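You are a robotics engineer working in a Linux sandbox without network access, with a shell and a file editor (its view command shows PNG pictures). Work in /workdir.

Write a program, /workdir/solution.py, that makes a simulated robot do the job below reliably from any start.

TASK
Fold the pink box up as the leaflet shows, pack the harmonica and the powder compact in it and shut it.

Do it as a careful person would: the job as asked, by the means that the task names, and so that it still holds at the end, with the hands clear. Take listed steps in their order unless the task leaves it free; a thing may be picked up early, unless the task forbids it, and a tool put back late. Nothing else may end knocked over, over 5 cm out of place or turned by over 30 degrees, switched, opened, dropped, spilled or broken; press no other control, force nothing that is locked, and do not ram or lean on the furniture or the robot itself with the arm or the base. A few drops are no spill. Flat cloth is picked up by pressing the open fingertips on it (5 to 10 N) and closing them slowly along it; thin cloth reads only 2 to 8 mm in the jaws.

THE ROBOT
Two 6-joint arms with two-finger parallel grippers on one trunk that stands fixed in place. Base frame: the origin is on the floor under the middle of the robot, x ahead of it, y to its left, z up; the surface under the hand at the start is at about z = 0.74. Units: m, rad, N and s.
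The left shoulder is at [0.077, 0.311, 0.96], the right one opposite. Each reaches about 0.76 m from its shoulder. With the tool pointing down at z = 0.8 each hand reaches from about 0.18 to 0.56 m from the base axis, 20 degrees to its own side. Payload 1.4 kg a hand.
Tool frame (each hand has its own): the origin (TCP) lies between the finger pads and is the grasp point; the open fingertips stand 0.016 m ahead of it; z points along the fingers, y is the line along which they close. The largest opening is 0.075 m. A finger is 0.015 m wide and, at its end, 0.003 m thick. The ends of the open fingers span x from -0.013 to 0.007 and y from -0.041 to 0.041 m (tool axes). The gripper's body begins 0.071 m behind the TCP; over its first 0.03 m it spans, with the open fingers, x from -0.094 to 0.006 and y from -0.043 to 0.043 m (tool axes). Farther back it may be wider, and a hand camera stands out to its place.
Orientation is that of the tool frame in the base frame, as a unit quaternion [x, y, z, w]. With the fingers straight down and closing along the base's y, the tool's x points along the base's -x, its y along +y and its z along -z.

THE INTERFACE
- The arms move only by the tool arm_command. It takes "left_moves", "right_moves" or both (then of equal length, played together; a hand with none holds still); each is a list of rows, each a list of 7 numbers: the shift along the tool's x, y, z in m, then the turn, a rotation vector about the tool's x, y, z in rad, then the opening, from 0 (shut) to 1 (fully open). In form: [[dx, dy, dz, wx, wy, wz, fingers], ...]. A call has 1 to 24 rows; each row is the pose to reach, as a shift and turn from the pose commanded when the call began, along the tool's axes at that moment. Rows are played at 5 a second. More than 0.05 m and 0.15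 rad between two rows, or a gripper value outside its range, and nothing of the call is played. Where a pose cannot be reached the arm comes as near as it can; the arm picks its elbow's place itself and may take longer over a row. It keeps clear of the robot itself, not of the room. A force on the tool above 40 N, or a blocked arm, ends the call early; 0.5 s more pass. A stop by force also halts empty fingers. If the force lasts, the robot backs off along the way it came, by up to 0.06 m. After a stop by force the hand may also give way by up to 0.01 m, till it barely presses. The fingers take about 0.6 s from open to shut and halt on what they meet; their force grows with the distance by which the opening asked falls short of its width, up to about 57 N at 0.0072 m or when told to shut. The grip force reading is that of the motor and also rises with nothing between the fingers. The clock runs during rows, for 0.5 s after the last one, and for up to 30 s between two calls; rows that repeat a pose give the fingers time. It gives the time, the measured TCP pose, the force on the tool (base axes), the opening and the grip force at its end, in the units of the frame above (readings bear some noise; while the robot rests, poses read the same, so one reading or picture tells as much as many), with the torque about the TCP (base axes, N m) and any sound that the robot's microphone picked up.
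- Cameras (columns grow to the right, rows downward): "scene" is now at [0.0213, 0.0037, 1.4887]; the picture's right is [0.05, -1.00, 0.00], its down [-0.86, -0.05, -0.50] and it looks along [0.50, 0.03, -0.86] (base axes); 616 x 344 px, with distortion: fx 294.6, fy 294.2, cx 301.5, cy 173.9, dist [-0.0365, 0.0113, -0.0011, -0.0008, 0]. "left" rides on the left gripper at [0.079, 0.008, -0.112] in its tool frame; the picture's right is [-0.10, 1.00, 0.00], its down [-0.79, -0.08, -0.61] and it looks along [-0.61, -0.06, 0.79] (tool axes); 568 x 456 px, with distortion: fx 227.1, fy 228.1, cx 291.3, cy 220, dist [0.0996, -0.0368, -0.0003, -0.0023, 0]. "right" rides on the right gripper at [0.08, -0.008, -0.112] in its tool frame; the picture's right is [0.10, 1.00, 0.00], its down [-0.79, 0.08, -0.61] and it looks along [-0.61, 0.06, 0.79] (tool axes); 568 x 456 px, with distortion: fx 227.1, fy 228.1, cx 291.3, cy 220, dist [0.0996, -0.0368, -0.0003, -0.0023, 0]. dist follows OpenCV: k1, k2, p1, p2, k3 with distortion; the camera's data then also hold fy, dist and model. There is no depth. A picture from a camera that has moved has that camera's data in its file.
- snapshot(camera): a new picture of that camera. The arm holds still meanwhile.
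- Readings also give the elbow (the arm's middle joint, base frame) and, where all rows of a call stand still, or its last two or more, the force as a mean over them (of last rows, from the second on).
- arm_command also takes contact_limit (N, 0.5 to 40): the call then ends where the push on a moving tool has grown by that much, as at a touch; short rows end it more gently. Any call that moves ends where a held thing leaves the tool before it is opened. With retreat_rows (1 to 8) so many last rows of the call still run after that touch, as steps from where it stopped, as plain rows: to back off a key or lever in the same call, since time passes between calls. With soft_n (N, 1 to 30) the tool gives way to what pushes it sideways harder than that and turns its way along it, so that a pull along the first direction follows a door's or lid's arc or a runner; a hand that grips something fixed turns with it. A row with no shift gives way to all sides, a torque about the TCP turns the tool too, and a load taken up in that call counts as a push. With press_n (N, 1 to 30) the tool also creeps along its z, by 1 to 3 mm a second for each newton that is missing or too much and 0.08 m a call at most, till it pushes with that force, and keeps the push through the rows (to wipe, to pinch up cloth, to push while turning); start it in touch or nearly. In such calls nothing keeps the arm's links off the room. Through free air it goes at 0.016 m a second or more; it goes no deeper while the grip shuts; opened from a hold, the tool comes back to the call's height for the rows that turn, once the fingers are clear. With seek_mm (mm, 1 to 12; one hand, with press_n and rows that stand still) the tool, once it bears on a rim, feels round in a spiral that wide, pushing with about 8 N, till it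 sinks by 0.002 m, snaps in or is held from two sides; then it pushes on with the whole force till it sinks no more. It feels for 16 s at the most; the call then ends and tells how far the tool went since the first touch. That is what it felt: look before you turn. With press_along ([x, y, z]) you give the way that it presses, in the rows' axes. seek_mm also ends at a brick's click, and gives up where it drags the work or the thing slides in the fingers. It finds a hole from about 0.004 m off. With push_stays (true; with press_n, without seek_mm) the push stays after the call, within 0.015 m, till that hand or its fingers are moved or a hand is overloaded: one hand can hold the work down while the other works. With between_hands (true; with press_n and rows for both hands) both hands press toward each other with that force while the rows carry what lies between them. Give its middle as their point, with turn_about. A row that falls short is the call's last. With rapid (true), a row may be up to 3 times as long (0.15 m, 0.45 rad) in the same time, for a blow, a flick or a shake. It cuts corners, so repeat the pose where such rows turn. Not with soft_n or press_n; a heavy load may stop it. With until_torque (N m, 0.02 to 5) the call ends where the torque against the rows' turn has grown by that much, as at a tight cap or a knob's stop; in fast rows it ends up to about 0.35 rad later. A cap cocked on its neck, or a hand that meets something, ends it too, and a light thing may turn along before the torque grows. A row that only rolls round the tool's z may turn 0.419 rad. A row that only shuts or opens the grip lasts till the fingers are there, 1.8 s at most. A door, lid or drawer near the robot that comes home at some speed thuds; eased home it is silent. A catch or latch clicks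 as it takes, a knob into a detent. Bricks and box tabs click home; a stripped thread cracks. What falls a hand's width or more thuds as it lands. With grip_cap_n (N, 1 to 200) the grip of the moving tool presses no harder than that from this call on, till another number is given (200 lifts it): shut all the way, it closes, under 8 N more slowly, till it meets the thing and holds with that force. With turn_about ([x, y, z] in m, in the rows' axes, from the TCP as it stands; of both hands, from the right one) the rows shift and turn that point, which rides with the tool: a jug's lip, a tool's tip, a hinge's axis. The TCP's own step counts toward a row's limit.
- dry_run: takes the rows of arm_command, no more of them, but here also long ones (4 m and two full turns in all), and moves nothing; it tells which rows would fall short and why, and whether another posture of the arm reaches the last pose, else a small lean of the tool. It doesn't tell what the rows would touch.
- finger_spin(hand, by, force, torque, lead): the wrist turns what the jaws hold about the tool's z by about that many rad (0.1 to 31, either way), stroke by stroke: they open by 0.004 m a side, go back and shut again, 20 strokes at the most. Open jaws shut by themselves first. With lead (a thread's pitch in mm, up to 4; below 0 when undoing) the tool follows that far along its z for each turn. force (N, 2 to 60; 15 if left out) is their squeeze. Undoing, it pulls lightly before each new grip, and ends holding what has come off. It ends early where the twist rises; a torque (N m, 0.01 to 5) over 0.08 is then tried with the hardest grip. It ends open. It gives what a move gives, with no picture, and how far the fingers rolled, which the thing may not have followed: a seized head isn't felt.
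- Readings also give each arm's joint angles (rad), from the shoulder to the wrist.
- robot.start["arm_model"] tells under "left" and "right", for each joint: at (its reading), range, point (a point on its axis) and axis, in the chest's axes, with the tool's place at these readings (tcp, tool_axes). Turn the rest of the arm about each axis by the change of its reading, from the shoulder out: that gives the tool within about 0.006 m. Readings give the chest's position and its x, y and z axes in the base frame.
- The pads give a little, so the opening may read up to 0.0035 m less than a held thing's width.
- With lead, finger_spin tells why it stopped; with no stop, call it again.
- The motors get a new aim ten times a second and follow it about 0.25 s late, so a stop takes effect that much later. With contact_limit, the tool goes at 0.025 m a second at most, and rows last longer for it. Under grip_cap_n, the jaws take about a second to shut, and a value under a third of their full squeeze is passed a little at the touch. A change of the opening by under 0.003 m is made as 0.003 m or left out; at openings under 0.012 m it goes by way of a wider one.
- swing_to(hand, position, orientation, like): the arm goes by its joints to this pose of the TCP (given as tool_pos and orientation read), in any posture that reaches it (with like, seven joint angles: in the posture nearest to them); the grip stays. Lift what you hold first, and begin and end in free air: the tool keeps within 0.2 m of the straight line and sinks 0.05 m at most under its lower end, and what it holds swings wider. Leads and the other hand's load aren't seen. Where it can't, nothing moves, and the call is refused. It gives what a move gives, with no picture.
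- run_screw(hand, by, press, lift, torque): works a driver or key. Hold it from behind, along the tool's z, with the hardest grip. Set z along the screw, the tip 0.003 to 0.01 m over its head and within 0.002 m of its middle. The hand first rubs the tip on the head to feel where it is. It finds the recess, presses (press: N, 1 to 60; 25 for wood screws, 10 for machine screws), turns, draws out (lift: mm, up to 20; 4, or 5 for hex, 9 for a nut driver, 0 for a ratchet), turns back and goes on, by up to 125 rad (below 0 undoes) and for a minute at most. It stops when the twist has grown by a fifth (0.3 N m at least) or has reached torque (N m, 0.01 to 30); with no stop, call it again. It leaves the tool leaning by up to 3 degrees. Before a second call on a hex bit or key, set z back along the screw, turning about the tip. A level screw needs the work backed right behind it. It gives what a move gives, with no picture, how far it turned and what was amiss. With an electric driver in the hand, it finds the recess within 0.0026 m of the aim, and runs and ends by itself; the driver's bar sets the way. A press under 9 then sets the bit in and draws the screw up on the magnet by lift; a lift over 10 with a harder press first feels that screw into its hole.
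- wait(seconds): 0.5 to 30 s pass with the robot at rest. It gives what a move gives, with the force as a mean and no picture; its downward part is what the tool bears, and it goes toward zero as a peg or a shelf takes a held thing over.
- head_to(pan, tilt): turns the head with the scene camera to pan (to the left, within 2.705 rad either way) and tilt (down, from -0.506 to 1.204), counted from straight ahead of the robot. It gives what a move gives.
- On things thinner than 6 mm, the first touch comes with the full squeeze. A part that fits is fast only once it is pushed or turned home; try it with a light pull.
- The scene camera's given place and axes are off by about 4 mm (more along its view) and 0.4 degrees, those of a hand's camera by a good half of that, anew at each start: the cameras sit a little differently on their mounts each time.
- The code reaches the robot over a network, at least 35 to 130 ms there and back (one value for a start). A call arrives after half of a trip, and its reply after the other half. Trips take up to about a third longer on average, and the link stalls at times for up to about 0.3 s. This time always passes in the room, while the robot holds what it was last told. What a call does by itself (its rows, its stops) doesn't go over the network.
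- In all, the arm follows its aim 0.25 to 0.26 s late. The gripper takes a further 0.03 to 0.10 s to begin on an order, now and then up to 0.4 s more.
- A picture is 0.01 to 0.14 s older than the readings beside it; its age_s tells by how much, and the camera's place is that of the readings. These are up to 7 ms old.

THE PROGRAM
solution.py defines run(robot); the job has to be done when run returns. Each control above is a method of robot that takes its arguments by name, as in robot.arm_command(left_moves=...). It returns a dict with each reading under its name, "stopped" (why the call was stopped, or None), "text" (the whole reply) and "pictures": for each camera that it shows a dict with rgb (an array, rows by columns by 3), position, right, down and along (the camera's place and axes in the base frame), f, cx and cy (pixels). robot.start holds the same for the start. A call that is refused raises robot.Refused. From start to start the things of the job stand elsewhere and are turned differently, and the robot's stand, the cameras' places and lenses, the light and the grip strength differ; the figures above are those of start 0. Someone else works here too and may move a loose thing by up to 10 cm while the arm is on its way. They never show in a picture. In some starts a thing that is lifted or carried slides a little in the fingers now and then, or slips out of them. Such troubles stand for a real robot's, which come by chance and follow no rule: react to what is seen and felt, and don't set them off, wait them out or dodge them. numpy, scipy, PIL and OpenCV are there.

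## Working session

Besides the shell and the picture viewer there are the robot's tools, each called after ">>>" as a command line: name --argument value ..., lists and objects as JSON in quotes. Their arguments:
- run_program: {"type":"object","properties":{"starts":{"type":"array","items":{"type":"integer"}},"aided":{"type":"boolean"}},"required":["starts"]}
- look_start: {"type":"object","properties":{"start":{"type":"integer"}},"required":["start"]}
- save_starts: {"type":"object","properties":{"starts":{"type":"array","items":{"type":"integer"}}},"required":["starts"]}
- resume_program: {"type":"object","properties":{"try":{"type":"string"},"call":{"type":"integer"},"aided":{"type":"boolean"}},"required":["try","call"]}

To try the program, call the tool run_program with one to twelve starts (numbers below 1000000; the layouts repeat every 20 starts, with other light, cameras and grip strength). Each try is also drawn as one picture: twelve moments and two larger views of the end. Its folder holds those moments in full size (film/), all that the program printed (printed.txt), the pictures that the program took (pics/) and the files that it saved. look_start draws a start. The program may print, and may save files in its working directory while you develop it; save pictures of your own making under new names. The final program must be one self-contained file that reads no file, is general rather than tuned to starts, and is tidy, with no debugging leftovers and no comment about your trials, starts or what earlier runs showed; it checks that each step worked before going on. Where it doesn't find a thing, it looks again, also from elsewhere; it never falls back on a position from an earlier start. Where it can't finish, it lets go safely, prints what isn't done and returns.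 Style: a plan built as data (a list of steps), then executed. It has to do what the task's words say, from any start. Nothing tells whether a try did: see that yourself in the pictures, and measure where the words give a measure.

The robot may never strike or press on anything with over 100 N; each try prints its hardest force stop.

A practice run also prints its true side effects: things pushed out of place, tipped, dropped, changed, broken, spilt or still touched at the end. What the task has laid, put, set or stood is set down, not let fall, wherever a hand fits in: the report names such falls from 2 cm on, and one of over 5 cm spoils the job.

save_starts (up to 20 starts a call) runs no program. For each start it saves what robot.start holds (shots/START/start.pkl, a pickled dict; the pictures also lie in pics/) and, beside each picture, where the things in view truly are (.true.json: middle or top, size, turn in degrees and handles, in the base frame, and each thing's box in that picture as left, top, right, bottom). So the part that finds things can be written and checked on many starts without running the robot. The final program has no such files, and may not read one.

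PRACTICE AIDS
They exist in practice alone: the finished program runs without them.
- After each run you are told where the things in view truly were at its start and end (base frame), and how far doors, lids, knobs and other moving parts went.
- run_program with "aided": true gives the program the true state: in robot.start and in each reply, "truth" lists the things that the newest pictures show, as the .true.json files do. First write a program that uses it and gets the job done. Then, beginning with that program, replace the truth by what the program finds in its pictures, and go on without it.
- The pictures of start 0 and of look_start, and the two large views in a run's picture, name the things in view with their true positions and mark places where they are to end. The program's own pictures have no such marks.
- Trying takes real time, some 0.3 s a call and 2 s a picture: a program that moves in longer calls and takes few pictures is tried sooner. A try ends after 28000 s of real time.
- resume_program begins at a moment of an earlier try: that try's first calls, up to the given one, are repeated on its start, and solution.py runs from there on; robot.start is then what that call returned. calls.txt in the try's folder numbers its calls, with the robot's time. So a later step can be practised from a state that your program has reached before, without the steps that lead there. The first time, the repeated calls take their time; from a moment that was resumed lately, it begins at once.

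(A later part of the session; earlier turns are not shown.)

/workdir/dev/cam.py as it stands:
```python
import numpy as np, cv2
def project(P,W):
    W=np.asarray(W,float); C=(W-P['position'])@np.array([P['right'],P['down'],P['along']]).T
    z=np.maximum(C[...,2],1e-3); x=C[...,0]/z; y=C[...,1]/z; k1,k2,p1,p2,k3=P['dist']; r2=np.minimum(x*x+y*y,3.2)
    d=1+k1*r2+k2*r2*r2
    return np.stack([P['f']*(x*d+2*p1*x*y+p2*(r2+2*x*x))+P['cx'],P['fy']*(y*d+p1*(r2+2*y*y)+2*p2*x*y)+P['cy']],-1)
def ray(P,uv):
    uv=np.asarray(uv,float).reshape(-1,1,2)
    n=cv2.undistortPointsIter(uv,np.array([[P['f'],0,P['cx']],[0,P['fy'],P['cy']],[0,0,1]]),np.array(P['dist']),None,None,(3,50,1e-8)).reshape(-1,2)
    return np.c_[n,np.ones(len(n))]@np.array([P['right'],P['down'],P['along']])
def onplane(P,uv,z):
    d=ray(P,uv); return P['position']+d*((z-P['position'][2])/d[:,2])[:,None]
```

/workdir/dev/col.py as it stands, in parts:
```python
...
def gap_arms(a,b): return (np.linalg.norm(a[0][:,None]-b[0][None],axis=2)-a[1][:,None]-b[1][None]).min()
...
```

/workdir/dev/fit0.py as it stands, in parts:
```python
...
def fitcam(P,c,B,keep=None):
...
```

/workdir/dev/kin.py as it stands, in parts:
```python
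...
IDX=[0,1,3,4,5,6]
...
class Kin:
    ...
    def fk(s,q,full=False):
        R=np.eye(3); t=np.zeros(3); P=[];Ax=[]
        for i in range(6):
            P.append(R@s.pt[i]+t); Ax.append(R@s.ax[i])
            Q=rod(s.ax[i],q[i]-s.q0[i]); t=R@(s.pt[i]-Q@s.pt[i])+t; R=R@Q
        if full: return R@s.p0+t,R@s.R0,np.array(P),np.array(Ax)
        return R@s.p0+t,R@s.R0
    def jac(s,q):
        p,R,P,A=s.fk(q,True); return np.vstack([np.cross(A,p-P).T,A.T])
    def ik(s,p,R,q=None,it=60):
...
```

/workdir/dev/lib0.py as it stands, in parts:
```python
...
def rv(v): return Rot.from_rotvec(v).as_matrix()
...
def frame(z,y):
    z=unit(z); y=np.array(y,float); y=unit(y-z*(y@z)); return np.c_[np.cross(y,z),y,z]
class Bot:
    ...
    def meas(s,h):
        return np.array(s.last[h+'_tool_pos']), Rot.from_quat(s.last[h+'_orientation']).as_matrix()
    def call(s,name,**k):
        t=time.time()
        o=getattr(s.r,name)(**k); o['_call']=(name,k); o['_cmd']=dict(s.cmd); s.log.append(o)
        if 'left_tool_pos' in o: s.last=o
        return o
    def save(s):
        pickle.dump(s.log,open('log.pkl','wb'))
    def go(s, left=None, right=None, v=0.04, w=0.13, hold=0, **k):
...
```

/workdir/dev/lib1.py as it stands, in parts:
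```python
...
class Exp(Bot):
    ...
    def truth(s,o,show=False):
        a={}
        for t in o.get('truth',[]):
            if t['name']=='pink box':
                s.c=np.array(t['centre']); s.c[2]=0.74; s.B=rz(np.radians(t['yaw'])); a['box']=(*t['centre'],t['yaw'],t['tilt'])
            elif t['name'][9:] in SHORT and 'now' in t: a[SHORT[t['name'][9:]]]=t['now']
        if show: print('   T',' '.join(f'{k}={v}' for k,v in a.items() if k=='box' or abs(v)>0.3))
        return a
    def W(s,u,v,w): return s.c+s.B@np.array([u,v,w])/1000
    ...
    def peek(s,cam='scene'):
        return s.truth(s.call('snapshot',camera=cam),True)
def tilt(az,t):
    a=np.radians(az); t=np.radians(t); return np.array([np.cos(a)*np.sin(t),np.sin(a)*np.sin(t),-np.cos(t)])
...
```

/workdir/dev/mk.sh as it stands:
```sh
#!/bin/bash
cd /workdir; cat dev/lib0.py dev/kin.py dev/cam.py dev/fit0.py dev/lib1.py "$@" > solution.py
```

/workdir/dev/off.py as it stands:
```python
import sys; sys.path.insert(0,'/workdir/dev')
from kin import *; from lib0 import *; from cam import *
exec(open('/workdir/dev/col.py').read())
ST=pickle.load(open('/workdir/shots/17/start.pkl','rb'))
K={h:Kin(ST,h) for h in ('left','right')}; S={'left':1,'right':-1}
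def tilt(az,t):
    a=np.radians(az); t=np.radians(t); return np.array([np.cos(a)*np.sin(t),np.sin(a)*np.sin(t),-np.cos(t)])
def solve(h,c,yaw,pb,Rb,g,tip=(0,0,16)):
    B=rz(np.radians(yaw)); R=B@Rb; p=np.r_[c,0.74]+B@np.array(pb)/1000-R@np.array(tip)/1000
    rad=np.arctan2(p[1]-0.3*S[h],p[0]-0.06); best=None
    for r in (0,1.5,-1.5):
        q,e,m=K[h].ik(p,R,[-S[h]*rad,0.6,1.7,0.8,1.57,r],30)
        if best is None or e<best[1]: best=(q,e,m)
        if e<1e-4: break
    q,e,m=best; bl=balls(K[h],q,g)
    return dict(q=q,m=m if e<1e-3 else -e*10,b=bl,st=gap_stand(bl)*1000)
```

View /workdir/start0/pics/000_scene.png

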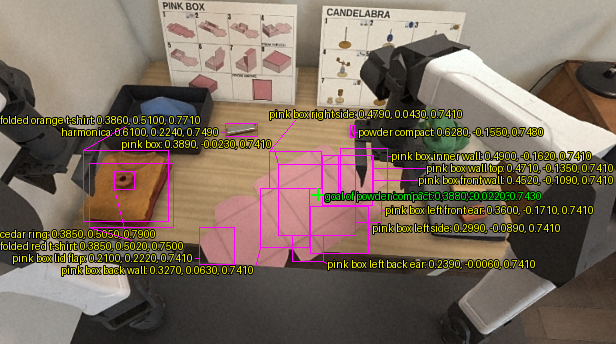

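```bash
cd /workdir; cat dev/e7.py; cat runs/014_start14/printed.txt | tail -40; cat dev/col.py; python3 - <<'E'
import json
d=json.load(open('/workdir/shots/17/pics/000_scene.true.json')) if False else None
import glob
f=glob.glob('/workdir/shots/17/**/*scene*.true.json',recursive=True)[0]
d=json.load(open(f))
for t in (d if isinstance(d,list) else d['things'] if 'things' in d else d.values()): print(t)
E
```

```text
def run(robot):
    b=Exp(robot)
    S={'left':1,'right':-1}
    def R(h,t): return frame(tilt(90+90*S[h],t),[1,0,0])
    tip={'left':(0,37.5,16),'right':(0,-37.5,16)}
    def both(u,z,t=6,v0=-12,**k):
        d={}
        for h in S: d.update(b.tgt(h,(S[h]*u,v0,z),R(h,t),1,tip[h]))
        b.go(**d,**k)
    def wh():
        for h in S: b.where(h,tip[h])
    both(152,120); both(152,25)
    for h in S: b.look(h)
    both(152,14); both(150,-5,v=0.004); wh()
    both(120,-3,v=0.006); wh()
    for th in (15,30,45,60):
        a=np.radians(th); both(81.6+59*np.cos(a)-16,5+59*np.sin(a),v=0.004); wh(); b.peek()
    both(145,56,v=0.01); b.peek()
    b.save()
   T box=(0.357, 0.058, 0.741, 36.0, 0)
   LOOK left tcp [ 5.  12.  -3.3] deg [ 1.1  1.9 -2.7] 99 0.03
   T box=(0.357, 0.058, 0.741, 36.0, 0)
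   LOOK right tcp [ 2.9 -7.4 -1.1] deg [-2.4  0.5  2.3] 100 0.07
#6  l tip [152.9 -11.4  -1.6] lag [2.9 0.6 3.4] F [ 1.7 -2.1  1.6] gap 0.0751 
#6  r tip [-148.2  -13.2    2.7] lag [ 1.8 -1.2  7.6] F [-2.3 -0.2  6.2] gap 0.0751 
#7  l tip [138.1 -13.   -1.1] lag [18.1 -0.9  1.9] F [ 3.6 -3.9 -0.2] gap 0.0751 
#7  r tip [-140.3  -14.2    1.7] lag [-20.4  -2.2   4.7] F [-6.1 -0.2  5.7] gap 0.0751 
#8  l tip [135.8  -7.9  13.4] lag [13.2  4.1 -6.9] F [ 2.  -0.6 -3. ] gap 0.0751 
#8  r tip [-142.5  -14.7   11.9] lag [-20.   -2.7  -8.4] F [ 0.8  0.4 -4.1] gap 0.0751 
   T box=(0.351, 0.057, 0.751, 36.0, 2) Rs=1.0 Ls=2.0
#10  l tip [119.9 -11.9  28.6] lag [ 3.2  0.1 -5.9] F [ 1.9 -4.  -1.4] gap 0.0751 
#10  r tip [-124.   -13.    30.6] lag [-7.4 -1.1 -3.9] F [ 2.5  0.  -1.4] gap 0.0751 
   T box=(0.349, 0.051, 0.742, 35.0, 0) Ls=0.9 Rs=0.5 RBe=1.0 LBe=0.6
#12  l tip [109.1  -7.5  39.1] lag [ 1.7  4.5 -7.7] F [ 2. -1. -2.] gap 0.0751 
#12  r tip [-112.2  -11.9   40.5] lag [-5.   0.1 -6.2] F [-0.3  0.6 -2.5] gap 0.0751 
   T box=(0.349, 0.051, 0.742, 35.0, 0) Ls=0.9 Rs=0.5 LBe=0.6 RBe=1.0
#14  l tip [ 98.7 -10.6  50.8] lag [ 3.6  1.4 -5.3] F [ 2.5 -4.3 -0.8] gap 0.0751 
#14  r tip [-97.3 -10.4  55.2] lag [-2.2  1.6 -0.9] F [-1.5 -0.  -0.3] gap 0.0751 
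   T box=(0.349, 0.051, 0.742, 35.0, 0) Ls=0.9 Rs=0.5 LBe=0.6 RBe=1.0
   T box=(0.349, 0.051, 0.742, 35.0, 0) Ls=0.9 Rs=0.5 LBe=0.6 RBe=1.0
SPH=np.array([[0, 0, -36, 7, -102, 20], [0, 0, -40, 0, -145, 28], [0, 0, -83, 30, -83, 12], [0, 0, -76, -24, -79, 16], [0, 0, -16, 40, -77, 5], [0, 0, -8, -28, -81, 15], [0, 1, -7, 0, 17, 8], [0, 1, 3, 3, -7, 6], [0, 1, 2, 16, -51, 9], [0, 1, -48, 21, -33, 1], [0, 1, -90, 21, -51, 2], [0, 0, 86, -1, -122, 12], [1, 0, -47, 2, -172, 29], [2, 0, -115, -3, -163, 32], [2, 0, -114, -2, -192, 28], [3, 0, -42, -1, -234, 48], [3, 0, -37, -1, -290, 37], [3, 0, -35, 7, -357, 33], [3, 0, -8, -22, -437, 35]],float)
def balls(K,q,g):
    q=np.array(q,float); F=[]
    for j,val in ((None,0),(5,0),(4,np.pi/2),(3,0)):
        if j is not None: q[j]=val
        F.append(K.fk(q))
    C=[];r=[]
    for f,fi,x,y,z,rr in SPH:
        for sg in ((1,-1) if fi else (1,)):
            p,R=F[int(f)]; C.append(p+R@np.array([x,sg*(y+fi*37.5*g),z])/1000); r.append(rr/1000)
    return np.array(C),np.array(r)
def gap_arms(a,b): return (np.linalg.norm(a[0][:,None]-b[0][None],axis=2)-a[1][:,None]-b[1][None]).min()
def gap_stand(a):
    C,r=a; dx=C[:,0]-0.163; dz=np.maximum(C[:,2]-0.863,0.70-C[:,2])
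    return (np.hypot(np.maximum(dx,0),np.maximum(dz,0))+np.minimum(np.maximum(dx,dz),0)-r).min()
{'name': 'pink box', 'centre': [0.337, 0.015, 0.741], 'size': [0.163, 0.153, 0.003], 'yaw': 13.0, 'tilt': 0, 'foot_top_z': [0.74, 0.743], 'box': [289, 184, 339, 233]}
{'name': 'harmonica', 'centre': [0.53, 0.145, 0.749], 'size': [0.102, 0.027, 0.019], 'yaw': -82.0, 'tilt': 0, 'foot_top_z': [0.74, 0.759], 'box': [271, 151, 298, 159]}
{'name': 'pink box inside', 'top': [0.336, 0.017, 0.743], 'size': [0.136, 0.116], 'yaw': 13.0}
{'name': 'powder compact', 'centre': [0.559, -0.231, 0.748], 'size': [0.056, 0.056, 0.017], 'yaw': -105.0, 'tilt': 0, 'foot_top_z': [0.74, 0.757], 'box': [377, 153, 393, 167]}
{'name': 'cedar ring', 'centre': [0.285, 0.455, 0.79], 'size': [0.048, 0.048, 0.016], 'yaw': -81.0, 'tilt': 0, 'foot_top_z': [0.782, 0.798], 'box': [168, 192, 185, 207]}
{'name': 'folded orange t-shirt', 'centre': [0.286, 0.46, 0.771], 'size': [0.189, 0.229, 0.021], 'yaw': -89.0, 'tilt': 0, 'foot_top_z': [0.761, 0.782], 'box': [142, 171, 213, 235]}
{'name': 'cedar block', 'centre': [0.245, -0.485, 0.779], 'size': [0.07, 0.035, 0.018], 'yaw': -73.0, 'tilt': 0, 'foot_top_z': [0.77, 0.788], 'box': [463, 243, 494, 260]}
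{'name': 'brush', 'centre': [0.32, -0.485, 0.784], 'size': [0.09, 0.033, 0.027], 'yaw': -88.0, 'tilt': 0, 'foot_top_z': [0.77, 0.797], 'box': [457, 220, 492, 233]}
{'name': 'folded grey shorts', 'centre': [0.286, -0.482, 0.763], 'size': [0.223, 0.2, 0.015], 'yaw': -89.0, 'tilt': 0, 'foot_top_z': [0.755, 0.77], 'box': [429, 205, 510, 276]}
{'name': 'folded red t-shirt', 'centre': [0.285, 0.452, 0.75], 'size': [0.189, 0.229, 0.021], 'yaw': -91.0, 'tilt': 0, 'foot_top_z': [0.738, 0.762], 'box': [149, 185, 217, 236]}
{'name': 'folded black shorts', 'centre': [0.273, -0.492, 0.747], 'size': [0.223, 0.2, 0.015], 'yaw': -91.0, 'tilt': 0, 'foot_top_z': [0.737, 0.756], 'box': [433, 229, 504, 278]}
{'name': 'pink box lid flap', 'centre': [0.271, 0.312, 0.741], 'handles': [[0.267, 0.329, 0.741]], 'moves': 'turns', 'axis': [0.98, 0.22, 0.0], 'pivot': [0.276, 0.287, 0.741], 'now': 0.0, 'shut_open': [90.0, 0.0], 'box': [212, 194, 231, 235]}
{'name': 'blue shorts', 'centre': [0.521, 0.43, 0.775], 'corners': [[0.618, 0.453, 0.752], [0.498, 0.543, 0.755], [0.416, 0.386, 0.756], [0.516, 0.318, 0.746]], 'top_z': 0.85, 'own_corners': [[0.472, 0.446, 0.745], [0.514, 0.33, 0.745], [0.555, 0.379, 0.745], [0.552, 0.423, 0.745]], 'lies_open': 0.26, 'neck': [0.615, 0.459, 0.749], 'box': [180, 126, 239, 166]}
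{'name': 'tub', 'centre': [0.517, 0.43, 0.777], 'size': [0.29, 0.218, 0.075], 'yaw': -90.0, 'tilt': 0, 'foot_top_z': [0.74, 0.815], 'box': [156, 114, 254, 179]}
{'name': 'green t-shirt', 'centre': [0.52, -0.451, 0.776], 'corners': [[0.619, -0.486, 0.746], [0.449, -0.351, 0.748], [0.419, -0.4, 0.748], [0.567, -0.568, 0.752]], 'top_z': 0.855, 'own_corners': [[0.441, -0.455, 0.745], [0.513, -0.447, 0.745], [0.569, -0.549, 0.745], [0.465, -0.374, 0.745]], 'lies_open': 0.21, 'neck': [0.604, -0.474, 0.749], 'box': [421, 149, 477, 198]}
{'name': 'pink box lid', 'centre': [0.292, 0.218, 0.741], 'moves': 'turns', 'axis': [0.98, 0.22, 0.0], 'pivot': [0.307, 0.148, 0.741], 'now': 0.0, 'shut_open': [90.0, 0.0], 'box': [228, 190, 273, 238]}
```

```bash
cd /workdir; python3 - <<'E'
from PIL import Image
im=Image.open('start0/pics/000_scene.png'); print(im.size)
import glob
print(glob.glob('shots/17/pics/*'), glob.glob('runs/003_start17/pics/*')[:30])
E
ls v; ls runs/014_start14 runs/014_start14/film; cat runs/014_start14/calls.txt | head -20
```

```text
(616, 344)
['shots/17/pics/000_scene.png', 'shots/17/pics/000_left.json', 'shots/17/pics/000_left.png', 'shots/17/pics/000_scene.json', 'shots/17/pics/000_scene.true.json', 'shots/17/pics/000_right.true.json', 'shots/17/pics/000_right.png', 'shots/17/pics/000_left.true.json', 'shots/17/pics/000_right.json'] ['runs/003_start17/pics/014_left.png', 'runs/003_start17/pics/000_scene.png', 'runs/003_start17/pics/000_left.json', 'runs/003_start17/pics/000_left.png', 'runs/003_start17/pics/008_left.png', 'runs/003_start17/pics/000_scene.json', 'runs/003_start17/pics/020_left.png', 'runs/003_start17/pics/023_right.png', 'runs/003_start17/pics/018_left.png', 'runs/003_start17/pics/008_left.json', 'runs/003_start17/pics/012_left.png', 'runs/003_start17/pics/009_right.json',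 'runs/003_start17/pics/000_right.png', 'runs/003_start17/pics/020_left.json', 'runs/003_start17/pics/009_right.png', 'runs/003_start17/pics/018_left.json', 'runs/003_start17/pics/006_right.json', 'runs/003_start17/pics/014_left.json', 'runs/003_start17/pics/023_right.json', 'runs/003_start17/pics/005_left.json', 'runs/003_start17/pics/012_left.json', 'runs/003_start17/pics/006_right.png', 'runs/003_start17/pics/005_left.png', 'runs/003_start17/pics/000_right.json']
a.png
all0.png
all1.png
leaf.png
runs/014_start14:
calls.txt
film
film.png
log.pkl
pics
printed.txt
solution.py

runs/014_start14/film:
00_0s.png
01_6s.png
02_6s.png
03_11s.png
04_11s.png
05_13s.png
06_13s.png
07_15s.png
08_16s.png
09_18s.png
10_18s.png
11_18s.png
1 3.2 s arm_command
2 4.4 s arm_command
3 4.6 s snapshot
4 4.7 s snapshot
5 5.6 s arm_command
6 7.2 s arm_command
7 9.1 s arm_command
8 10.9 s arm_command
9 11.0 s snapshot
10 12.7 s arm_command
11 12.8 s snapshot
12 14.4 s arm_command
13 14.5 s snapshot
14 15.9 s arm_command
15 16.1 s snapshot
16 17.7 s arm_command
17 17.8 s snapshot
```

View /workdir/v/leaf.png

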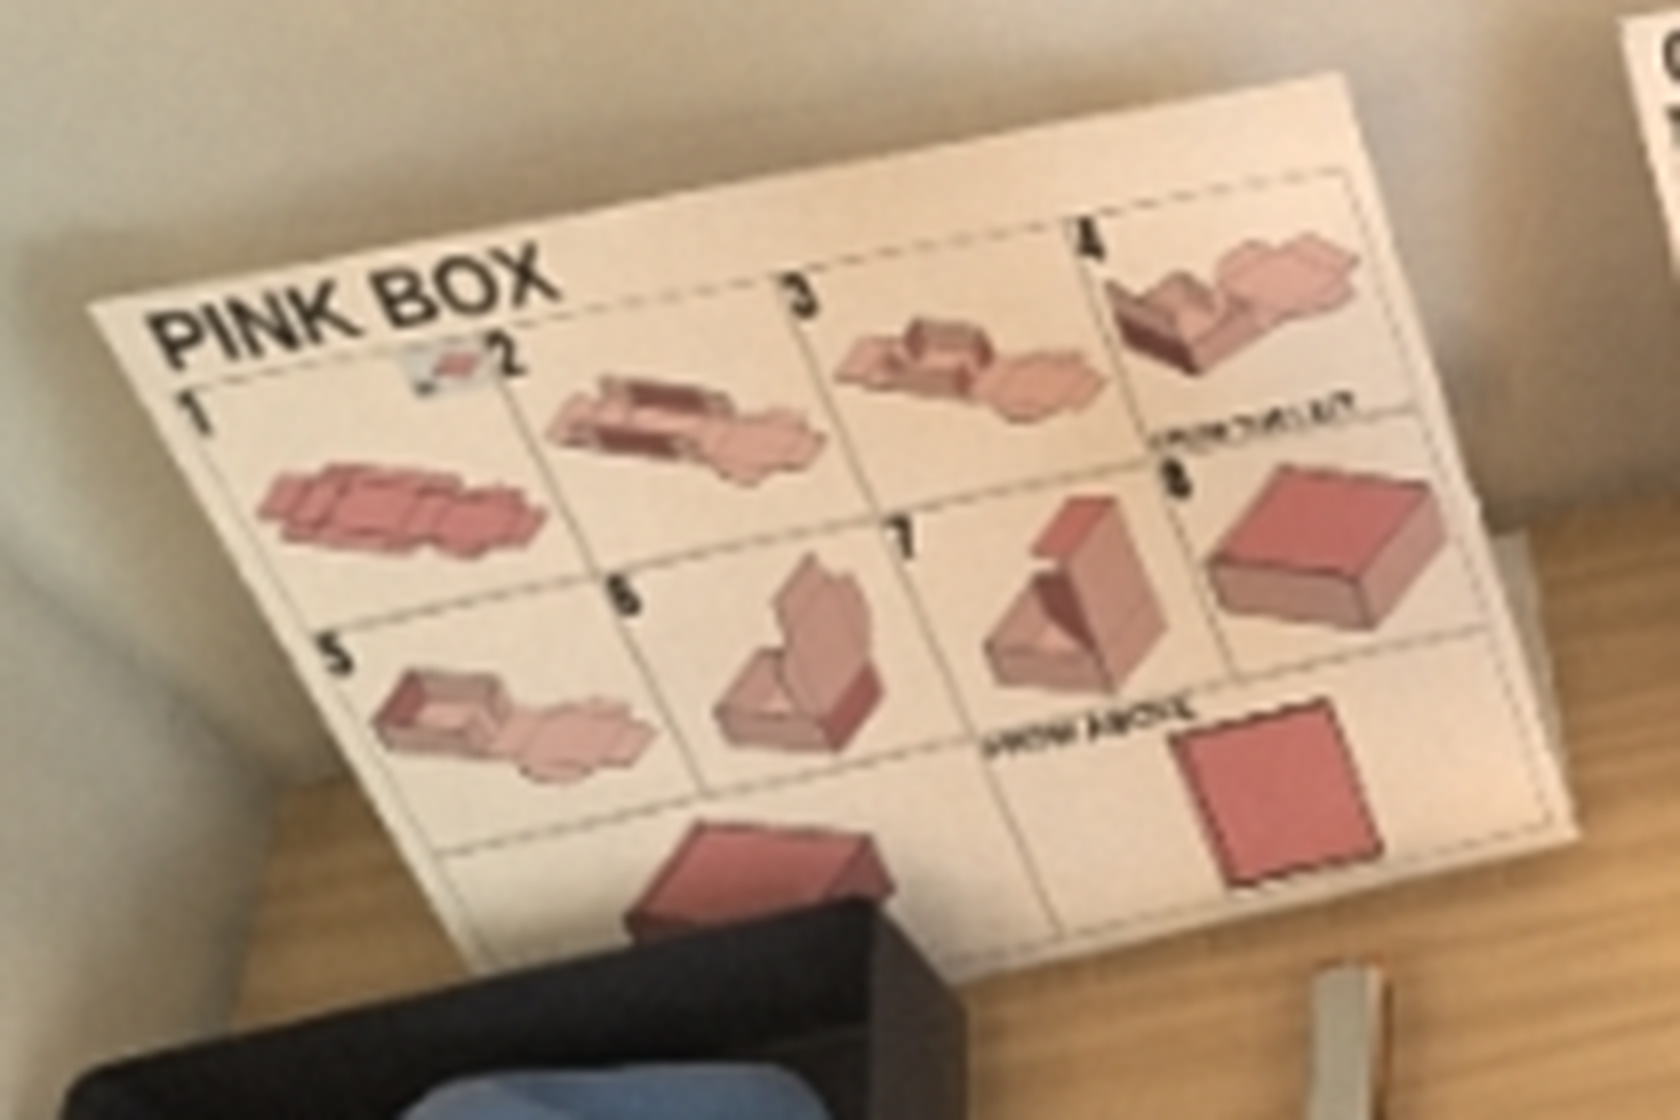

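```bash
cd /workdir; cat dev/e6.py; cat runs/013_start14/printed.txt | tail -30
```

```text
import re
def run(robot):
    b=Exp(robot); rng=np.random.default_rng(0); K={h:Kin(robot.start,h) for h in ('left','right')}
    S={'left':1,'right':-1}; data=[]
    def rows(h,pp):
        p,R=b.cmd[h]; return [[float(x) for x in (*(R.T@(np.array(q)-p)),*Rot.from_matrix(R.T@Q).as_rotvec(),b.grip[h])] for q,Q in pp]
    def sample(h,p):
        while 1:
            az=rng.uniform(-180,180); t=rng.uniform(0,1)**1.3*65; rad=np.arctan2(p[1]-0.3*S[h],p[0]-0.06)
            R=rv(np.radians(t)*np.cross([0,0,-1],tilt(az,90)))@rz(rad+rng.uniform(-1.8,1.8))@DOWN
            q,e,m=K[h].ik(p,R,[-S[h]*rad,0.6,1.7,0.8,1.57,0],25)
            if e<1e-4 and m>0.08: return R,q
    for g in (0,1):
        b.go(left=([0.33,0.3,0.93],DOWN,g),right=([0.33,-0.3,0.93],DOWN,g),hold=4)
        n=0
        while n<330:
            arm=n<230
            if arm:
                pl=rng.uniform([0.26,-0.04,0.76],[0.42,0.12,0.88]); Rl,ql=sample('left',pl)
                pe=pl+rng.uniform([-0.08,0,-0.05],[0.06,0.03,0.08]); ps=pe+[0,-0.32,0]; Rr,qr=sample('right',pe+[0,-0.1,0])
            else:
                pl=np.array([0.33,0.3,0.93]); Rl=DOWN; ql=None
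                ps=rng.uniform([0.33,-0.2,0.75],[0.34,0.03,0.86]); pe=ps*[0,1,1]+[0.12,0,0]; Rr,qr=sample('right',ps*[0,1,1]+[0.22,0,0])
            if K['right'].ik(ps,Rr,qr,25)[1]>1e-4: continue
            n+=1
            o=robot.dry_run(left_moves=rows('left',[(pl,Rl)]*2),right_moves=rows('right',[(ps,Rr),(pe,Rr)]))
            data.append((g,pl,Rl,ql,ps,pe,Rr,qr,o['text']))
    pickle.dump((robot.start,data),open('probe.pkl','wb'))
   T box=(0.357, 0.058, 0.741, 36.0, 0)
   LOOK left tcp [ 5.1 12.3 -3. ] deg [ 1.3  2.2 -2.8] 98 0.03
#6 in l tip [72.9 -3.8  0. ] lag [ 1.8 -3.8 16. ] F [0.8 2.  7. ] gap 0.0748 
#6 out l tip [147.7  -3.9   1.3] lag [ 1.8 -3.9 16. ] F [0.8 2.  7. ] gap 0.0748 
#7 in l tip [79.4 -3.7  0.3] lag [-2.8 -3.7 18.1] F [ 0.7 -2.4  6. ] gap 0.0475 
#7 out l tip [126.9  -3.7   0.5] lag [-2.8 -3.8 17.4] F [ 0.7 -2.4  6. ] gap 0.0475 
   T box=(0.36, 0.06, 0.741, 36.0, 0)
#9 in l tip [84.5 -3.2  0.9] lag [-8.  -3.2 15.2] F [-1.2  2.7  6.7] gap 0.0246 
#9 out l tip [108.8  -3.3   4.5] lag [-7.8 -3.3 14.5] F [-1.2  2.7  6.7] gap 0.0246 
   T box=(0.364, 0.062, 0.741, 37.0, 0)
#11 in l tip [101.2  -4.6   1.9] lag [-1.5 -4.6  8.4] F [-0.5 -3.9  2.8] gap 0.0 
#11 out l tip [101.2  -4.6   1.9] lag [-1.5 -4.6  8.4] F [-0.5 -3.9  2.8] gap 0.0 
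   T box=(0.374, 0.067, 0.741, 38.0, 0)
#13 in l tip [100.8  -2.6   3.6] lag [ 1.  -2.7  4.9] F [0.8 2.4 2.8] gap 0.0 
#13 out l tip [100.8  -2.6   3.6] lag [ 1.  -2.7  4.9] F [0.8 2.4 2.8] gap 0.0 
   T box=(0.376, 0.069, 0.742, 39.0, 0)
#15 in l tip [97.2 -3.1  6.9] lag [ 1.  -3.1  3.8] F [0.3 2.7 2.5] gap 0.0 
#15 out l tip [97.2 -3.1  6.9] lag [ 1.  -3.1  3.8] F [0.3 2.7 2.5] gap 0.0 
   T box=(0.376, 0.069, 0.742, 39.0, 0)
   T box=(0.371, 0.066, 0.741, 38.0, 0)
```

```bash
cd /workdir; cat > dev/lib2.py <<'E'
KP=np.array([80,80,80,10,10,10.]); LAG=np.array([0.004,0.012,0.006,0.004,0.007,0.005]); BIAS=np.array([0,0,0.005,0,0,0])
class Ex2(Exp):
    def __init__(s,robot):
        super().__init__(robot)
        s.kin={h:Kin(robot.start,h) for h in ('left','right')}
        s.dq={h:np.zeros(6) for h in s.kin}; s.qc={h:s.q(h) for h in s.kin}
    def q(s,h):
        q=np.array(s.last[h+'_joint angles'])[IDX]; return s.kin[h].ik(*s.meas(h),q,3)[0]
    def pose(s,h): return s.kin[h].fk(s.q(h)+s.dq[h])
    def look(s,h,keep=None):
        o=s.call('snapshot',camera=h); P=o['pictures'][h]; s.truth(o,True)
        Q,d,k,res=fitcam(P,s.c+[0,0,0.003],s.B,keep); p,R=s.meas(h)
        pt=Q['position']+rv(d[3:])@(p-P['position']); q=s.q(h)
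        s.dq[h]=s.kin[h].ik(pt,rv(d[3:])@R,q)[0]-q
        print('   LOOK',h,'tcp',((pt-p)*1000).round(1),'deg',np.degrees(d[3:]).round(1),k,round(res,2),'dq',np.degrees(s.dq[h]).round(1))
    def aim(s,h,pb,Rb,g,tip=(0,0,16),F=(0,0,0),q0=None):
        K=s.kin[h]; R=s.B@Rb; r=R@np.array(tip)/1000; p=s.W(*pb)-r
        q,e,m=K.ik(p,R,(s.qc[h] if q0 is None else np.array(q0))+s.dq[h])
        if e>1e-3: print('   IK miss',h,round(e,4),q.round(2))
        q=q-s.dq[h]; F=s.B@np.array(F,float); s.qc[h]=q
        return (*K.fk(q+K.jac(q).T@np.r_[F,np.cross(r,F)]/KP),g)
    def to(s,h,*a,v=0.04,w=0.13,hold=0,k={},**kw):
        return s.go(**{h:s.aim(h,*a,**kw)},v=v,w=w,hold=hold,**k)
    def where(s,h,tip=(0,0,16),tag=''):
        p,R=s.pose(h); x=s.B.T@(p+R@np.array(tip)/1000-s.c)*1000; Rb=s.B.T@R
        K=s.kin[h]; q=s.q(h); tau=KP*(K.ik(*s.cmd[h],q)[0]-q); w=np.linalg.solve(K.jac(q).T,tau)
        print(f"#{len(s.log)-1}",tag,h[0],'tip',x.round(1),'lean',np.degrees(np.arctan2(Rb[:2,2],-Rb[2,2])).round(1),'F',(s.B.T@s.last[h+'_force']).round(1),'push',(s.B.T@w[:3]).round(1),'gap',round(s.last[h+'_finger_gap']*1000,1),'g',s.last[h+'_grip_force'],[l for l in s.last['text'].split('\n') if 'sound' in l or 'heard' in l] or '')
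E
sed -i 's#dev/lib1.py#dev/lib1.py dev/lib2.py#' dev/mk.sh
cat > dev/e8.py <<'E'
def run(robot):
    b=Ex2(robot); h='left'
    def R(t): return frame(tilt(0,t),[1,0,0])
    def ti(gap): return (0,-gap/2,16)
    b.to(h,(71,0,110),R(-3),1,ti(75)); b.to(h,(71,0,25),R(-3),1,ti(75),hold=1); b.look(h)
    b.to(h,(71,0,10),R(-3),1,ti(75),hold=1); b.look(h)
    b.to(h,(71,0,3),R(-2.5),1,(0,-37.5,16),F=(0,0,-14),v=0.004); b.where(h,ti(75),'in'); b.where(h,ti(-75),'out')
    b.to(h,(72,0,3),R(-2.5),0.6,ti(72),F=(0,0,-14),hold=8,k=dict(grip_cap_n=8)); gap=b.last[h+'_finger_gap']*1000
    b.where(h,ti(gap),'in'); b.where(h,ti(-gap),'out'); b.peek()
    u=(b.B.T@(b.pose(h)[0]+b.pose(h)[1]@np.array(ti(gap))/1000-b.c))[0]*1000
    for t in (5,12,25,40,55):
        b.to(h,(u,0,3),R(t),0.6,ti(gap),F=(0,0,-12),w=0.04); gap=b.last[h+'_finger_gap']*1000
        b.where(h,ti(gap),'in'); b.peek()
    b.to(h,(u,0,3),R(t),1,ti(gap),F=(0,0,-8),hold=4); b.peek()
    b.to(h,(u-20,0,60),R(t),1,ti(75)); b.peek(); b.call('wait',seconds=10); b.peek()
    b.save()
E
dev/mk.sh dev/e8.py
```

```text
(no output)
```

>>> run_program --starts '[14]' --aided true

```text
start 14: the program ran to its end; ended at 34 s after 24 calls; force stops 0; side effects: none; picture: runs/015_start14/film.png
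truly, at the start (base frame, m): pink box middle [0.357, 0.058, 0.741], turned 36.0 degrees; harmonica middle [0.548, 0.211, 0.749], turned -113.0 degrees; pink box inside top [0.356, 0.059, 0.743], turned 36.0 degrees; powder compact middle [0.597, -0.151, 0.748], turned -85.0 degrees; cedar block middle [0.295, -0.435, 0.779], turned -73.0 degrees; brush middle [0.37, -0.435, 0.784], turned -88.0 degrees; folded grey shorts middle [0.336, -0.432, 0.763], turned -89.0 degrees; folded black shorts middle [0.323, -0.442, 0.747], turned -91.0 degrees; cedar ring middle [0.335, 0.505, 0.79], turned -81.0 degrees; folded orange t-shirt middle [0.336, 0.51, 0.771], turned -89.0 degrees; folded red t-shirt middle [0.335, 0.502, 0.75], turned -91.0 degrees; pink box lid flap middle [0.179, 0.304, 0.741], turned to 0.0 degrees (shut 90.0, open 0.0); green t-shirt middle [0.57, -0.401, 0.776], its own corners (two of the hem, then the upper outer ends) [[0.491, -0.405, 0.745], [0.563, -0.397, 0.745], [0.619, -0.499, 0.745], [0.515, -0.324, 0.745]], the middle of its top edge [0.654, -0.424, 0.749], 21% lying open; pink box right lid wing middle [0.314, 0.287, 0.741], turned to 0.0 degrees (shut 90.0, open 0.0); white tray middle [0.567, -0.41, 0.765], turned -90.0 degrees; pink box lid middle [0.236, 0.226, 0.741], turned to -0.0 degrees (shut 90.0, open 0.0)
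truly, at the end (base frame, m): pink box middle [0.359, 0.061, 0.742], turned 36.0 degrees; harmonica middle [0.548, 0.211, 0.749], turned -113.0 degrees; pink box inside top [0.358, 0.062, 0.743], turned 36.0 degrees; powder compact middle [0.597, -0.151, 0.748], turned -85.0 degrees; pink box right side middle [0.449, 0.127, 0.742], turned to 0.1 degrees (shut 90.0, open 0.0); pink box right back ear middle [0.388, 0.209, 0.742], turned to 0.1 degrees (shut 90.0, open 0.0); pink box right front ear middle [0.509, 0.044, 0.742], turned to 0.0 degrees (shut 90.0, open 0.0); pink box back wall middle [0.296, 0.147, 0.741], turned to 0.0 degrees (shut 90.0, open 0.0); pink box front wall middle [0.422, -0.025, 0.742], turned to -0.0 degrees (shut 90.0, open 0.0); cedar block middle [0.295, -0.435, 0.779], turned -73.0 degrees; pink box wall top middle [0.441, -0.051, 0.742], turned to -0.0 degrees (shut 90.0, open 0.0); brush middle [0.37, -0.435, 0.784], turned -88.0 degrees; folded grey shorts middle [0.336, -0.432, 0.763], turned -89.0 degrees; pink box left side middle [0.27, -0.005, 0.742], turned to 0.0 degrees (shut 90.0, open 0.0); folded black shorts middle [0.323, -0.442, 0.747], turned -91.0 degrees; pink box inner wall middle [0.461, -0.078, 0.742], turned to -0.0 degrees (shut 90.0, open 0.0)
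truly, parts that move: pink box lid flap turns from 90 (shut) to 0 (open) degrees: 0 at the start, 0 to 0 on the way, 0 at the end; pink box right lid wing turns from 90 (shut) to 0 (open) degrees: 0 at the start, 0 to 0 on the way, 0 at the end; pink box lid turns from 90 (shut) to 0 (open) degrees: -0 at the start, -0 to -0 on the way, -0 at the end; pink box right side turns from 90 (shut) to 0 (open) degrees: -0 at the start, -0 to 6.8 on the way, 0.1 at the end; pink box right back ear turns from 90 (shut) to 0 (open) degrees: 0 at the start, 0 to 0.1 on the way, 0.1 at the end; pink box right front ear turns from 90 (shut) to 0 (open) degrees: -0 at the start, -0 to -0 on the way, 0 at the end; pink box back wall turns from 90 (shut) to 0 (open) degrees: -0 at the start, -0 to -0 on the way, 0 at the end; pink box front wall turns from 90 (shut) to 0 (open) degrees: -0 at the start, -0 to -0 on the way, -0 at the end
   T box=(0.357, 0.058, 0.741, 36.0, 0)
   LOOK left tcp [ 5.  12.5 -2.5] deg [ 1.3  2.  -2.7] 102 0.06 dq [-1.3  2.4 -3.6  3.6  0.4 -4. ]
   T box=(0.357, 0.058, 0.741, 36.0, 0)
   LOOK left tcp [ 5.7 13.  -3.3] deg [ 1.8  2.2 -2.8] 75 0.07 dq [-1.3  3.  -4.4  4.4  0.6 -4.1]
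#6 in l tip [74.6  0.9 -2.3] lean [-1.3  0.4] F [ 1.3 -2.3 12.5] push [ -0.1   0.6 -12. ] gap 74.8 g 0.0 
#6 out l tip [149.6   0.4  -4.1] lean [-1.3  0.4] F [ 1.3 -2.3 12.5] push [ -0.1   0.6 -12. ] gap 74.8 g 0.0 
#7 in l tip [78.1  1.  -2.2] lean [-1.3  0.4] F [ 2.6 -1.7 13. ] push [  0.1  -0.  -12.1] gap 67.5 g 7.1 
#7 out l tip [145.5   0.7  -3.8] lean [-1.3  0.4] F [ 2.6 -1.7 13. ] push [  0.1  -0.  -12.1] gap 67.5 g 7.1 
   T box=(0.358, 0.059, 0.741, 36.0, 0)
#9 in l tip [76.2 -0.7 -0.7] lean [ 3.9 -0.1] F [ 3.9 -5.2  9.4] push [ -5.5   9.7 -10.3] gap 67.5 g 5.7 
   T box=(0.358, 0.059, 0.741, 36.0, 0) Rs=6.8
#11 in l tip [78.6 -1.4  0.1] lean [11.1 -0.5] F [ 1.1 -4.5 10.5] push [  1.2  -2.1 -10.4] gap 54.8 g 0.0 
   T box=(0.36, 0.06, 0.741, 36.0, 0)
#13 in l tip [75.6 -2.6  1.1] lean [23.3 -0.8] F [ 1.7 -5.5  9.5] push [  0.    0.4 -11. ] gap 45.1 g 0.1 
   T box=(0.361, 0.061, 0.741, 36.0, 0)
#15 in l tip [71.8 -4.2  1.3] lean [38.2 -1.3] F [-0.4 -3.1 10.7] push [  0.1  -2.  -12.8] gap 44.8 g 0.1 
   T box=(0.361, 0.061, 0.741, 36.0, 0)
#17 in l tip [70.5 -3.6  1. ] lean [52.8 -1.6] F [-0.6  0.2 12.9] push [  0.1  -4.4 -14.5] gap 44.8 g 0.1 
   T box=(0.361, 0.061, 0.741, 36.0, 0)
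   T box=(0.361, 0.061, 0.741, 36.0, 0)
   T box=(0.359, 0.061, 0.742, 36.0, 0)
   T box=(0.359, 0.061, 0.742, 36.0, 0)
```

```bash
cd /workdir; cat > dev/e8.py <<'E'
def run(robot):
    b=Ex2(robot); h='left'
    def R(t): return frame(tilt(0,t),[1,0,0])
    def ti(gap): return (0,-gap/2,16)
    b.to(h,(71,0,110),R(-3),1,ti(75))
    for cap,P in ((13,18),(20,24)):
        b.to(h,(71,0,20),R(-3),1,ti(75),hold=3); b.look(h)
        b.to(h,(69,0,3),R(-2.5),1,(0,-37.5,16),F=(0,0,-P),v=0.004); b.where(h,ti(75),'in')
        b.to(h,(70,0,3),R(-2.5),0.0,ti(72),F=(0,0,-P),hold=8,k=dict(grip_cap_n=cap)); gap=b.last[h+'_finger_gap']*1000
        b.where(h,ti(gap),'in')
        u=(b.B.T@(b.pose(h)[0]+b.pose(h)[1]@np.array(ti(gap))/1000-b.c))[0]*1000-3
        for t in (2,6,10,15,22,30,42,55):
            b.to(h,(u,0,3),R(t),0.,ti(gap),F=(0,0,-P),w=0.03); gap=b.last[h+'_finger_gap']*1000
            b.where(h,ti(gap),'in'); a=b.peek()
            if gap<50 and a.get('Rs',0)<5: break
        b.to(h,(u,0,3),R(t),1,ti(gap),F=(0,0,-8),hold=4); b.peek()
        b.to(h,(u-20,0,60),R(t),1,ti(75)); a=b.peek()
        if a.get('Rs',0)>5: b.call('wait',seconds=10); b.peek(); break
    b.save()
E
dev/mk.sh dev/e8.py
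```

```text
(no output)
```

>>> run_program --starts '[14]' --aided true

```text
start 14: the program ran to its end; ended at 58 s after 43 calls; force stops 0; side effects: none; picture: runs/016_start14/film.png
truly, at the start (base frame, m): pink box middle [0.357, 0.058, 0.741], turned 36.0 degrees; harmonica middle [0.548, 0.211, 0.749], turned -113.0 degrees; pink box inside top [0.356, 0.059, 0.743], turned 36.0 degrees; powder compact middle [0.597, -0.151, 0.748], turned -85.0 degrees; cedar block middle [0.295, -0.435, 0.779], turned -73.0 degrees; brush middle [0.37, -0.435, 0.784], turned -88.0 degrees; folded grey shorts middle [0.336, -0.432, 0.763], turned -89.0 degrees; folded black shorts middle [0.323, -0.442, 0.747], turned -91.0 degrees; cedar ring middle [0.335, 0.505, 0.79], turned -81.0 degrees; folded orange t-shirt middle [0.336, 0.51, 0.771], turned -89.0 degrees; folded red t-shirt middle [0.335, 0.502, 0.75], turned -91.0 degrees; pink box lid flap middle [0.179, 0.304, 0.741], turned to 0.0 degrees (shut 90.0, open 0.0); green t-shirt middle [0.57, -0.401, 0.776], its own corners (two of the hem, then the upper outer ends) [[0.491, -0.405, 0.745], [0.563, -0.397, 0.745], [0.619, -0.499, 0.745], [0.515, -0.324, 0.745]], the middle of its top edge [0.654, -0.424, 0.749], 21% lying open; pink box right lid wing middle [0.314, 0.287, 0.741], turned to 0.0 degrees (shut 90.0, open 0.0); white tray middle [0.567, -0.41, 0.765], turned -90.0 degrees; pink box lid middle [0.236, 0.226, 0.741], turned to -0.0 degrees (shut 90.0, open 0.0)
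truly, at the end (base frame, m): pink box middle [0.345, 0.053, 0.741], turned 36.0 degrees; harmonica middle [0.548, 0.211, 0.749], turned -113.0 degrees; pink box inside top [0.344, 0.055, 0.743], turned 36.0 degrees; powder compact middle [0.597, -0.151, 0.748], turned -85.0 degrees; pink box right side middle [0.433, 0.116, 0.754], turned to 24.5 degrees (shut 90.0, open 0.0); pink box right back ear middle [0.374, 0.2, 0.754], turned to 0.0 degrees (shut 90.0, open 0.0); pink box right front ear middle [0.493, 0.033, 0.754], turned to 0.0 degrees (shut 90.0, open 0.0); pink box back wall middle [0.283, 0.14, 0.741], turned to 0.0 degrees (shut 90.0, open 0.0); pink box front wall middle [0.407, -0.033, 0.742], turned to 0.1 degrees (shut 90.0, open 0.0); cedar block middle [0.295, -0.435, 0.779], turned -73.0 degrees; pink box wall top middle [0.426, -0.06, 0.742], turned to -0.0 degrees (shut 90.0, open 0.0); brush middle [0.37, -0.435, 0.784], turned -88.0 degrees; folded grey shorts middle [0.336, -0.432, 0.763], turned -89.0 degrees; pink box left side middle [0.255, -0.011, 0.742], turned to 0.0 degrees (shut 90.0, open 0.0); folded black shorts middle [0.323, -0.442, 0.747], turned -91.0 degrees; pink box inner wall middle [0.445, -0.086, 0.742], turned to -0.0 degrees (shut 90.0, open 0.0)
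truly, parts that move: pink box lid flap turns from 90 (shut) to 0 (open) degrees: 0 at the start, 0 to 0 on the way, 0 at the end; pink box right lid wing turns from 90 (shut) to 0 (open) degrees: 0 at the start, 0 to 0 on the way, 0 at the end; pink box lid turns from 90 (shut) to 0 (open) degrees: -0 at the start, -0 to -0 on the way, -0 at the end; pink box right side turns from 90 (shut) to 0 (open) degrees: -0 at the start, -0 to 56.7 on the way, 24.5 at the end; pink box right back ear turns from 90 (shut) to 0 (open) degrees: 0 at the start, 0 to 0.1 on the way, 0 at the end; pink box right front ear turns from 90 (shut) to 0 (open) degrees: -0 at the start, -0 to -0 on the way, 0 at the end; pink box back wall turns from 90 (shut) to 0 (open) degrees: -0 at the start, -0 to 0.1 on the way, 0 at the end; pink box front wall turns from 90 (shut) to 0 (open) degrees: -0 at the start, -0 to 0.1 on the way, 0.1 at the end
.5 14.9] push [ -0.2  -3.  -16. ] gap 62.6 g 10.8 
#6 in l tip [80.7  5.3 -2.6] lean [2.  0.9] F [ 5.2 -3.9 14.6] push [ -2.5   2.1 -15.7] gap 62.6 g 10.9 
   T box=(0.357, 0.058, 0.741, 36.0, 0) Rs=3.9
#8 in l tip [80.2  4.8 -2.1] lean [5.4 0.9] F [ 1.9 -3.2 15.2] push [ -4.8   6.3 -15.7] gap 62.4 g 9.9 
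   T box=(0.357, 0.058, 0.741, 36.0, 0) Rs=7.6
#10 in l tip [79.4  4.1 -1.5] lean [9.3 0.6] F [ 3.5 -2.9 16.9] push [ -2.7   1.9 -16.1] gap 62.4 g 8.4 
   T box=(0.357, 0.058, 0.741, 36.0, 0) Rs=12.0
#12 in l tip [87.5  4.1 -1.1] lean [13.5  0.8] F [ 1.3 -0.3 14. ] push [  0.7   0.4 -15. ] gap 27.5 g 0.0 
   T box=(0.36, 0.059, 0.741, 36.0, 0) Rs=1.2
   T box=(0.356, 0.056, 0.741, 36.0, 0) Rs=1.2
   T box=(0.353, 0.056, 0.741, 35.0, 0) Rs=1.2
   T box=(0.353, 0.056, 0.741, 35.0, 0) Rs=1.2
   LOOK left tcp [ 5.  10.2 -4.8] deg [ 1.3  2.  -3.8] 82 0.42 dq [-1.   2.7 -3.5  3.4  0.2 -4.9]
#20 in l tip [70.2  2.2 -5.7] lean [-1.5  0.5] F [-0.7 -0.5 20.3] push [  3.   -4.5 -20.9] gap 74.5 g 0.0 
#21 in l tip [72.   2.  -5.5] lean [-1.5  0.7] F [ 0.4 -1.4 20.5] push [  0.5   0.4 -20.8] gap 71.8 g 16.1 
#22 in l tip [70.4  0.2 -4.9] lean [ 2.2 -0.1] F [-1.   3.1 19.7] push [  0.7  -1.8 -20.8] gap 70.7 g 13.0 
   T box=(0.354, 0.056, 0.741, 35.0, 0) Rs=6.0
#24 in l tip [70.1  0.2 -4.5] lean [ 5.8 -0.3] F [ 0.2  0.1 20.5] push [  0.2  -2.2 -20.8] gap 69.4 g 16.3 
   T box=(0.354, 0.056, 0.741, 35.0, 0) Rs=10.5
#26 in l tip [73.3 -0.8 -3.6] lean [ 9.9 -0.3] F [-0.1 -0.1 18.4] push [ -1.9   2.1 -20.8] gap 64.8 g 8.4 
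   T box=(0.354, 0.056, 0.741, 35.0, 0) Rs=15.4
#28 in l tip [79.3 -1.9 -3.2] lean [15.6 -0.7] F [ 1.8  0.5 18.1] push [ -2.7   1.4 -20.1] gap 56.7 g 5.9 
   T box=(0.353, 0.055, 0.741, 35.0, 0) Rs=18.9
#30 in l tip [79.4 -2.6 -2.8] lean [22.7 -0.9] F [ 3.6 -0.2 18.6] push [ -4.3   1.  -20.1] gap 55.6 g 16.6 
   T box=(0.353, 0.055, 0.741, 35.0, 0) Rs=26.0
#32 in l tip [77.7 -2.9 -2.6] lean [30.  -0.8] F [ 4.8 -2.2 18.9] push [ -5.5   4.8 -20.1] gap 55.6 g 16.5 
   T box=(0.353, 0.055, 0.741, 35.0, 0) Rs=33.5
#34 in l tip [75.1 -4.1 -2.8] lean [41.1 -1.2] F [ 6.5  0.8 21.1] push [ -5.3   1.2 -20.6] gap 55.4 g 16.5 
   T box=(0.353, 0.055, 0.741, 35.0, 0) Rs=44.7
#36 in l tip [73.5 -4.2 -2.7] lean [53. -1.] F [ 4.3 -2.9 21. ] push [ -6.1  -0.3 -22.2] gap 54.5 g 16.6 
   T box=(0.353, 0.055, 0.741, 36.0, 0) Rs=56.7
   T box=(0.35, 0.054, 0.741, 36.0, 0) Rs=24.5
   T box=(0.345, 0.053, 0.741, 36.0, 0) Rs=24.5
   T box=(0.345, 0.053, 0.741, 36.0, 0) Rs=24.5
```

```bash
cd /workdir
cat > /tmp/t.py <<'E'
exec(open('/workdir/dev/off.py').read())
def RR(lu,lv,y=(1,0,0)): return frame([np.tan(np.radians(lu)),np.tan(np.radians(lv)),-1],y)
c=(0.357,0.058); yaw=36
for lv in (15,25,35):
  for ysg in (1,-1):
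    r=solve('right',c,yaw,(-15,-45,3),RR(0,lv,(ysg,0,0)),1); print('pin',lv,ysg,r['m'].round(2),r['q'].round(2),r['st'].round())
r=solve('right',c,yaw,(-15,-45,3),RR(0,25),1)
for pb,lu,lv,g,tip in (((143,40,0),-8,0,1,(0,37.5,16)),((120,40,42),-8,0,1,(0,37.5,16)),((85,40,45),0,0,1,(0,37.5,16)),((85,40,45),0,0,0,(0,0,16)),((40,40,12),0,-15,0,(0,0,16))):
    l=solve('left',c,yaw,pb,RR(lu,lv),g,tip); print(pb,l['m'].round(2),l['q'].round(2),(gap_arms(l['b'],r['b'])*1000).round())
E
python3 /tmp/t.py
```

```text
pin 15 1 0.54 [0.58 0.91 1.5  0.75 1.31 1.52] 165.0
pin 15 -1 0.64 [ 0.78  0.86  1.48  0.76  1.31 -1.42] 118.0
pin 25 1 0.61 [0.52 0.96 1.47 0.76 1.14 1.45] 172.0
pin 25 -1 0.57 [ 0.7   0.86  1.51  0.74  1.14 -1.49] 128.0
pin 35 1 0.68 [0.47 1.04 1.41 0.8  0.97 1.38] 173.0
pin 35 -1 0.49 [ 0.63  0.88  1.5   0.76  0.96 -1.57] 138.0
(143, 40, 0) 0.65 [ 0.39  0.89  1.44  0.88  1.45 -0.55] 21.0
(120, 40, 42) 0.58 [ 0.44  0.77  1.48  0.96  1.45 -0.51] 50.0
(85, 40, 45) 0.73 [ 0.57  0.67  1.67  0.81  1.57 -0.37] 20.0
(85, 40, 45) 0.69 [ 0.49  0.72  1.58  0.85  1.57 -0.45] 47.0
(40, 40, 12) 1.01 [ 0.54  0.54  2.04  0.32  1.47 -0.39] 27.0
```

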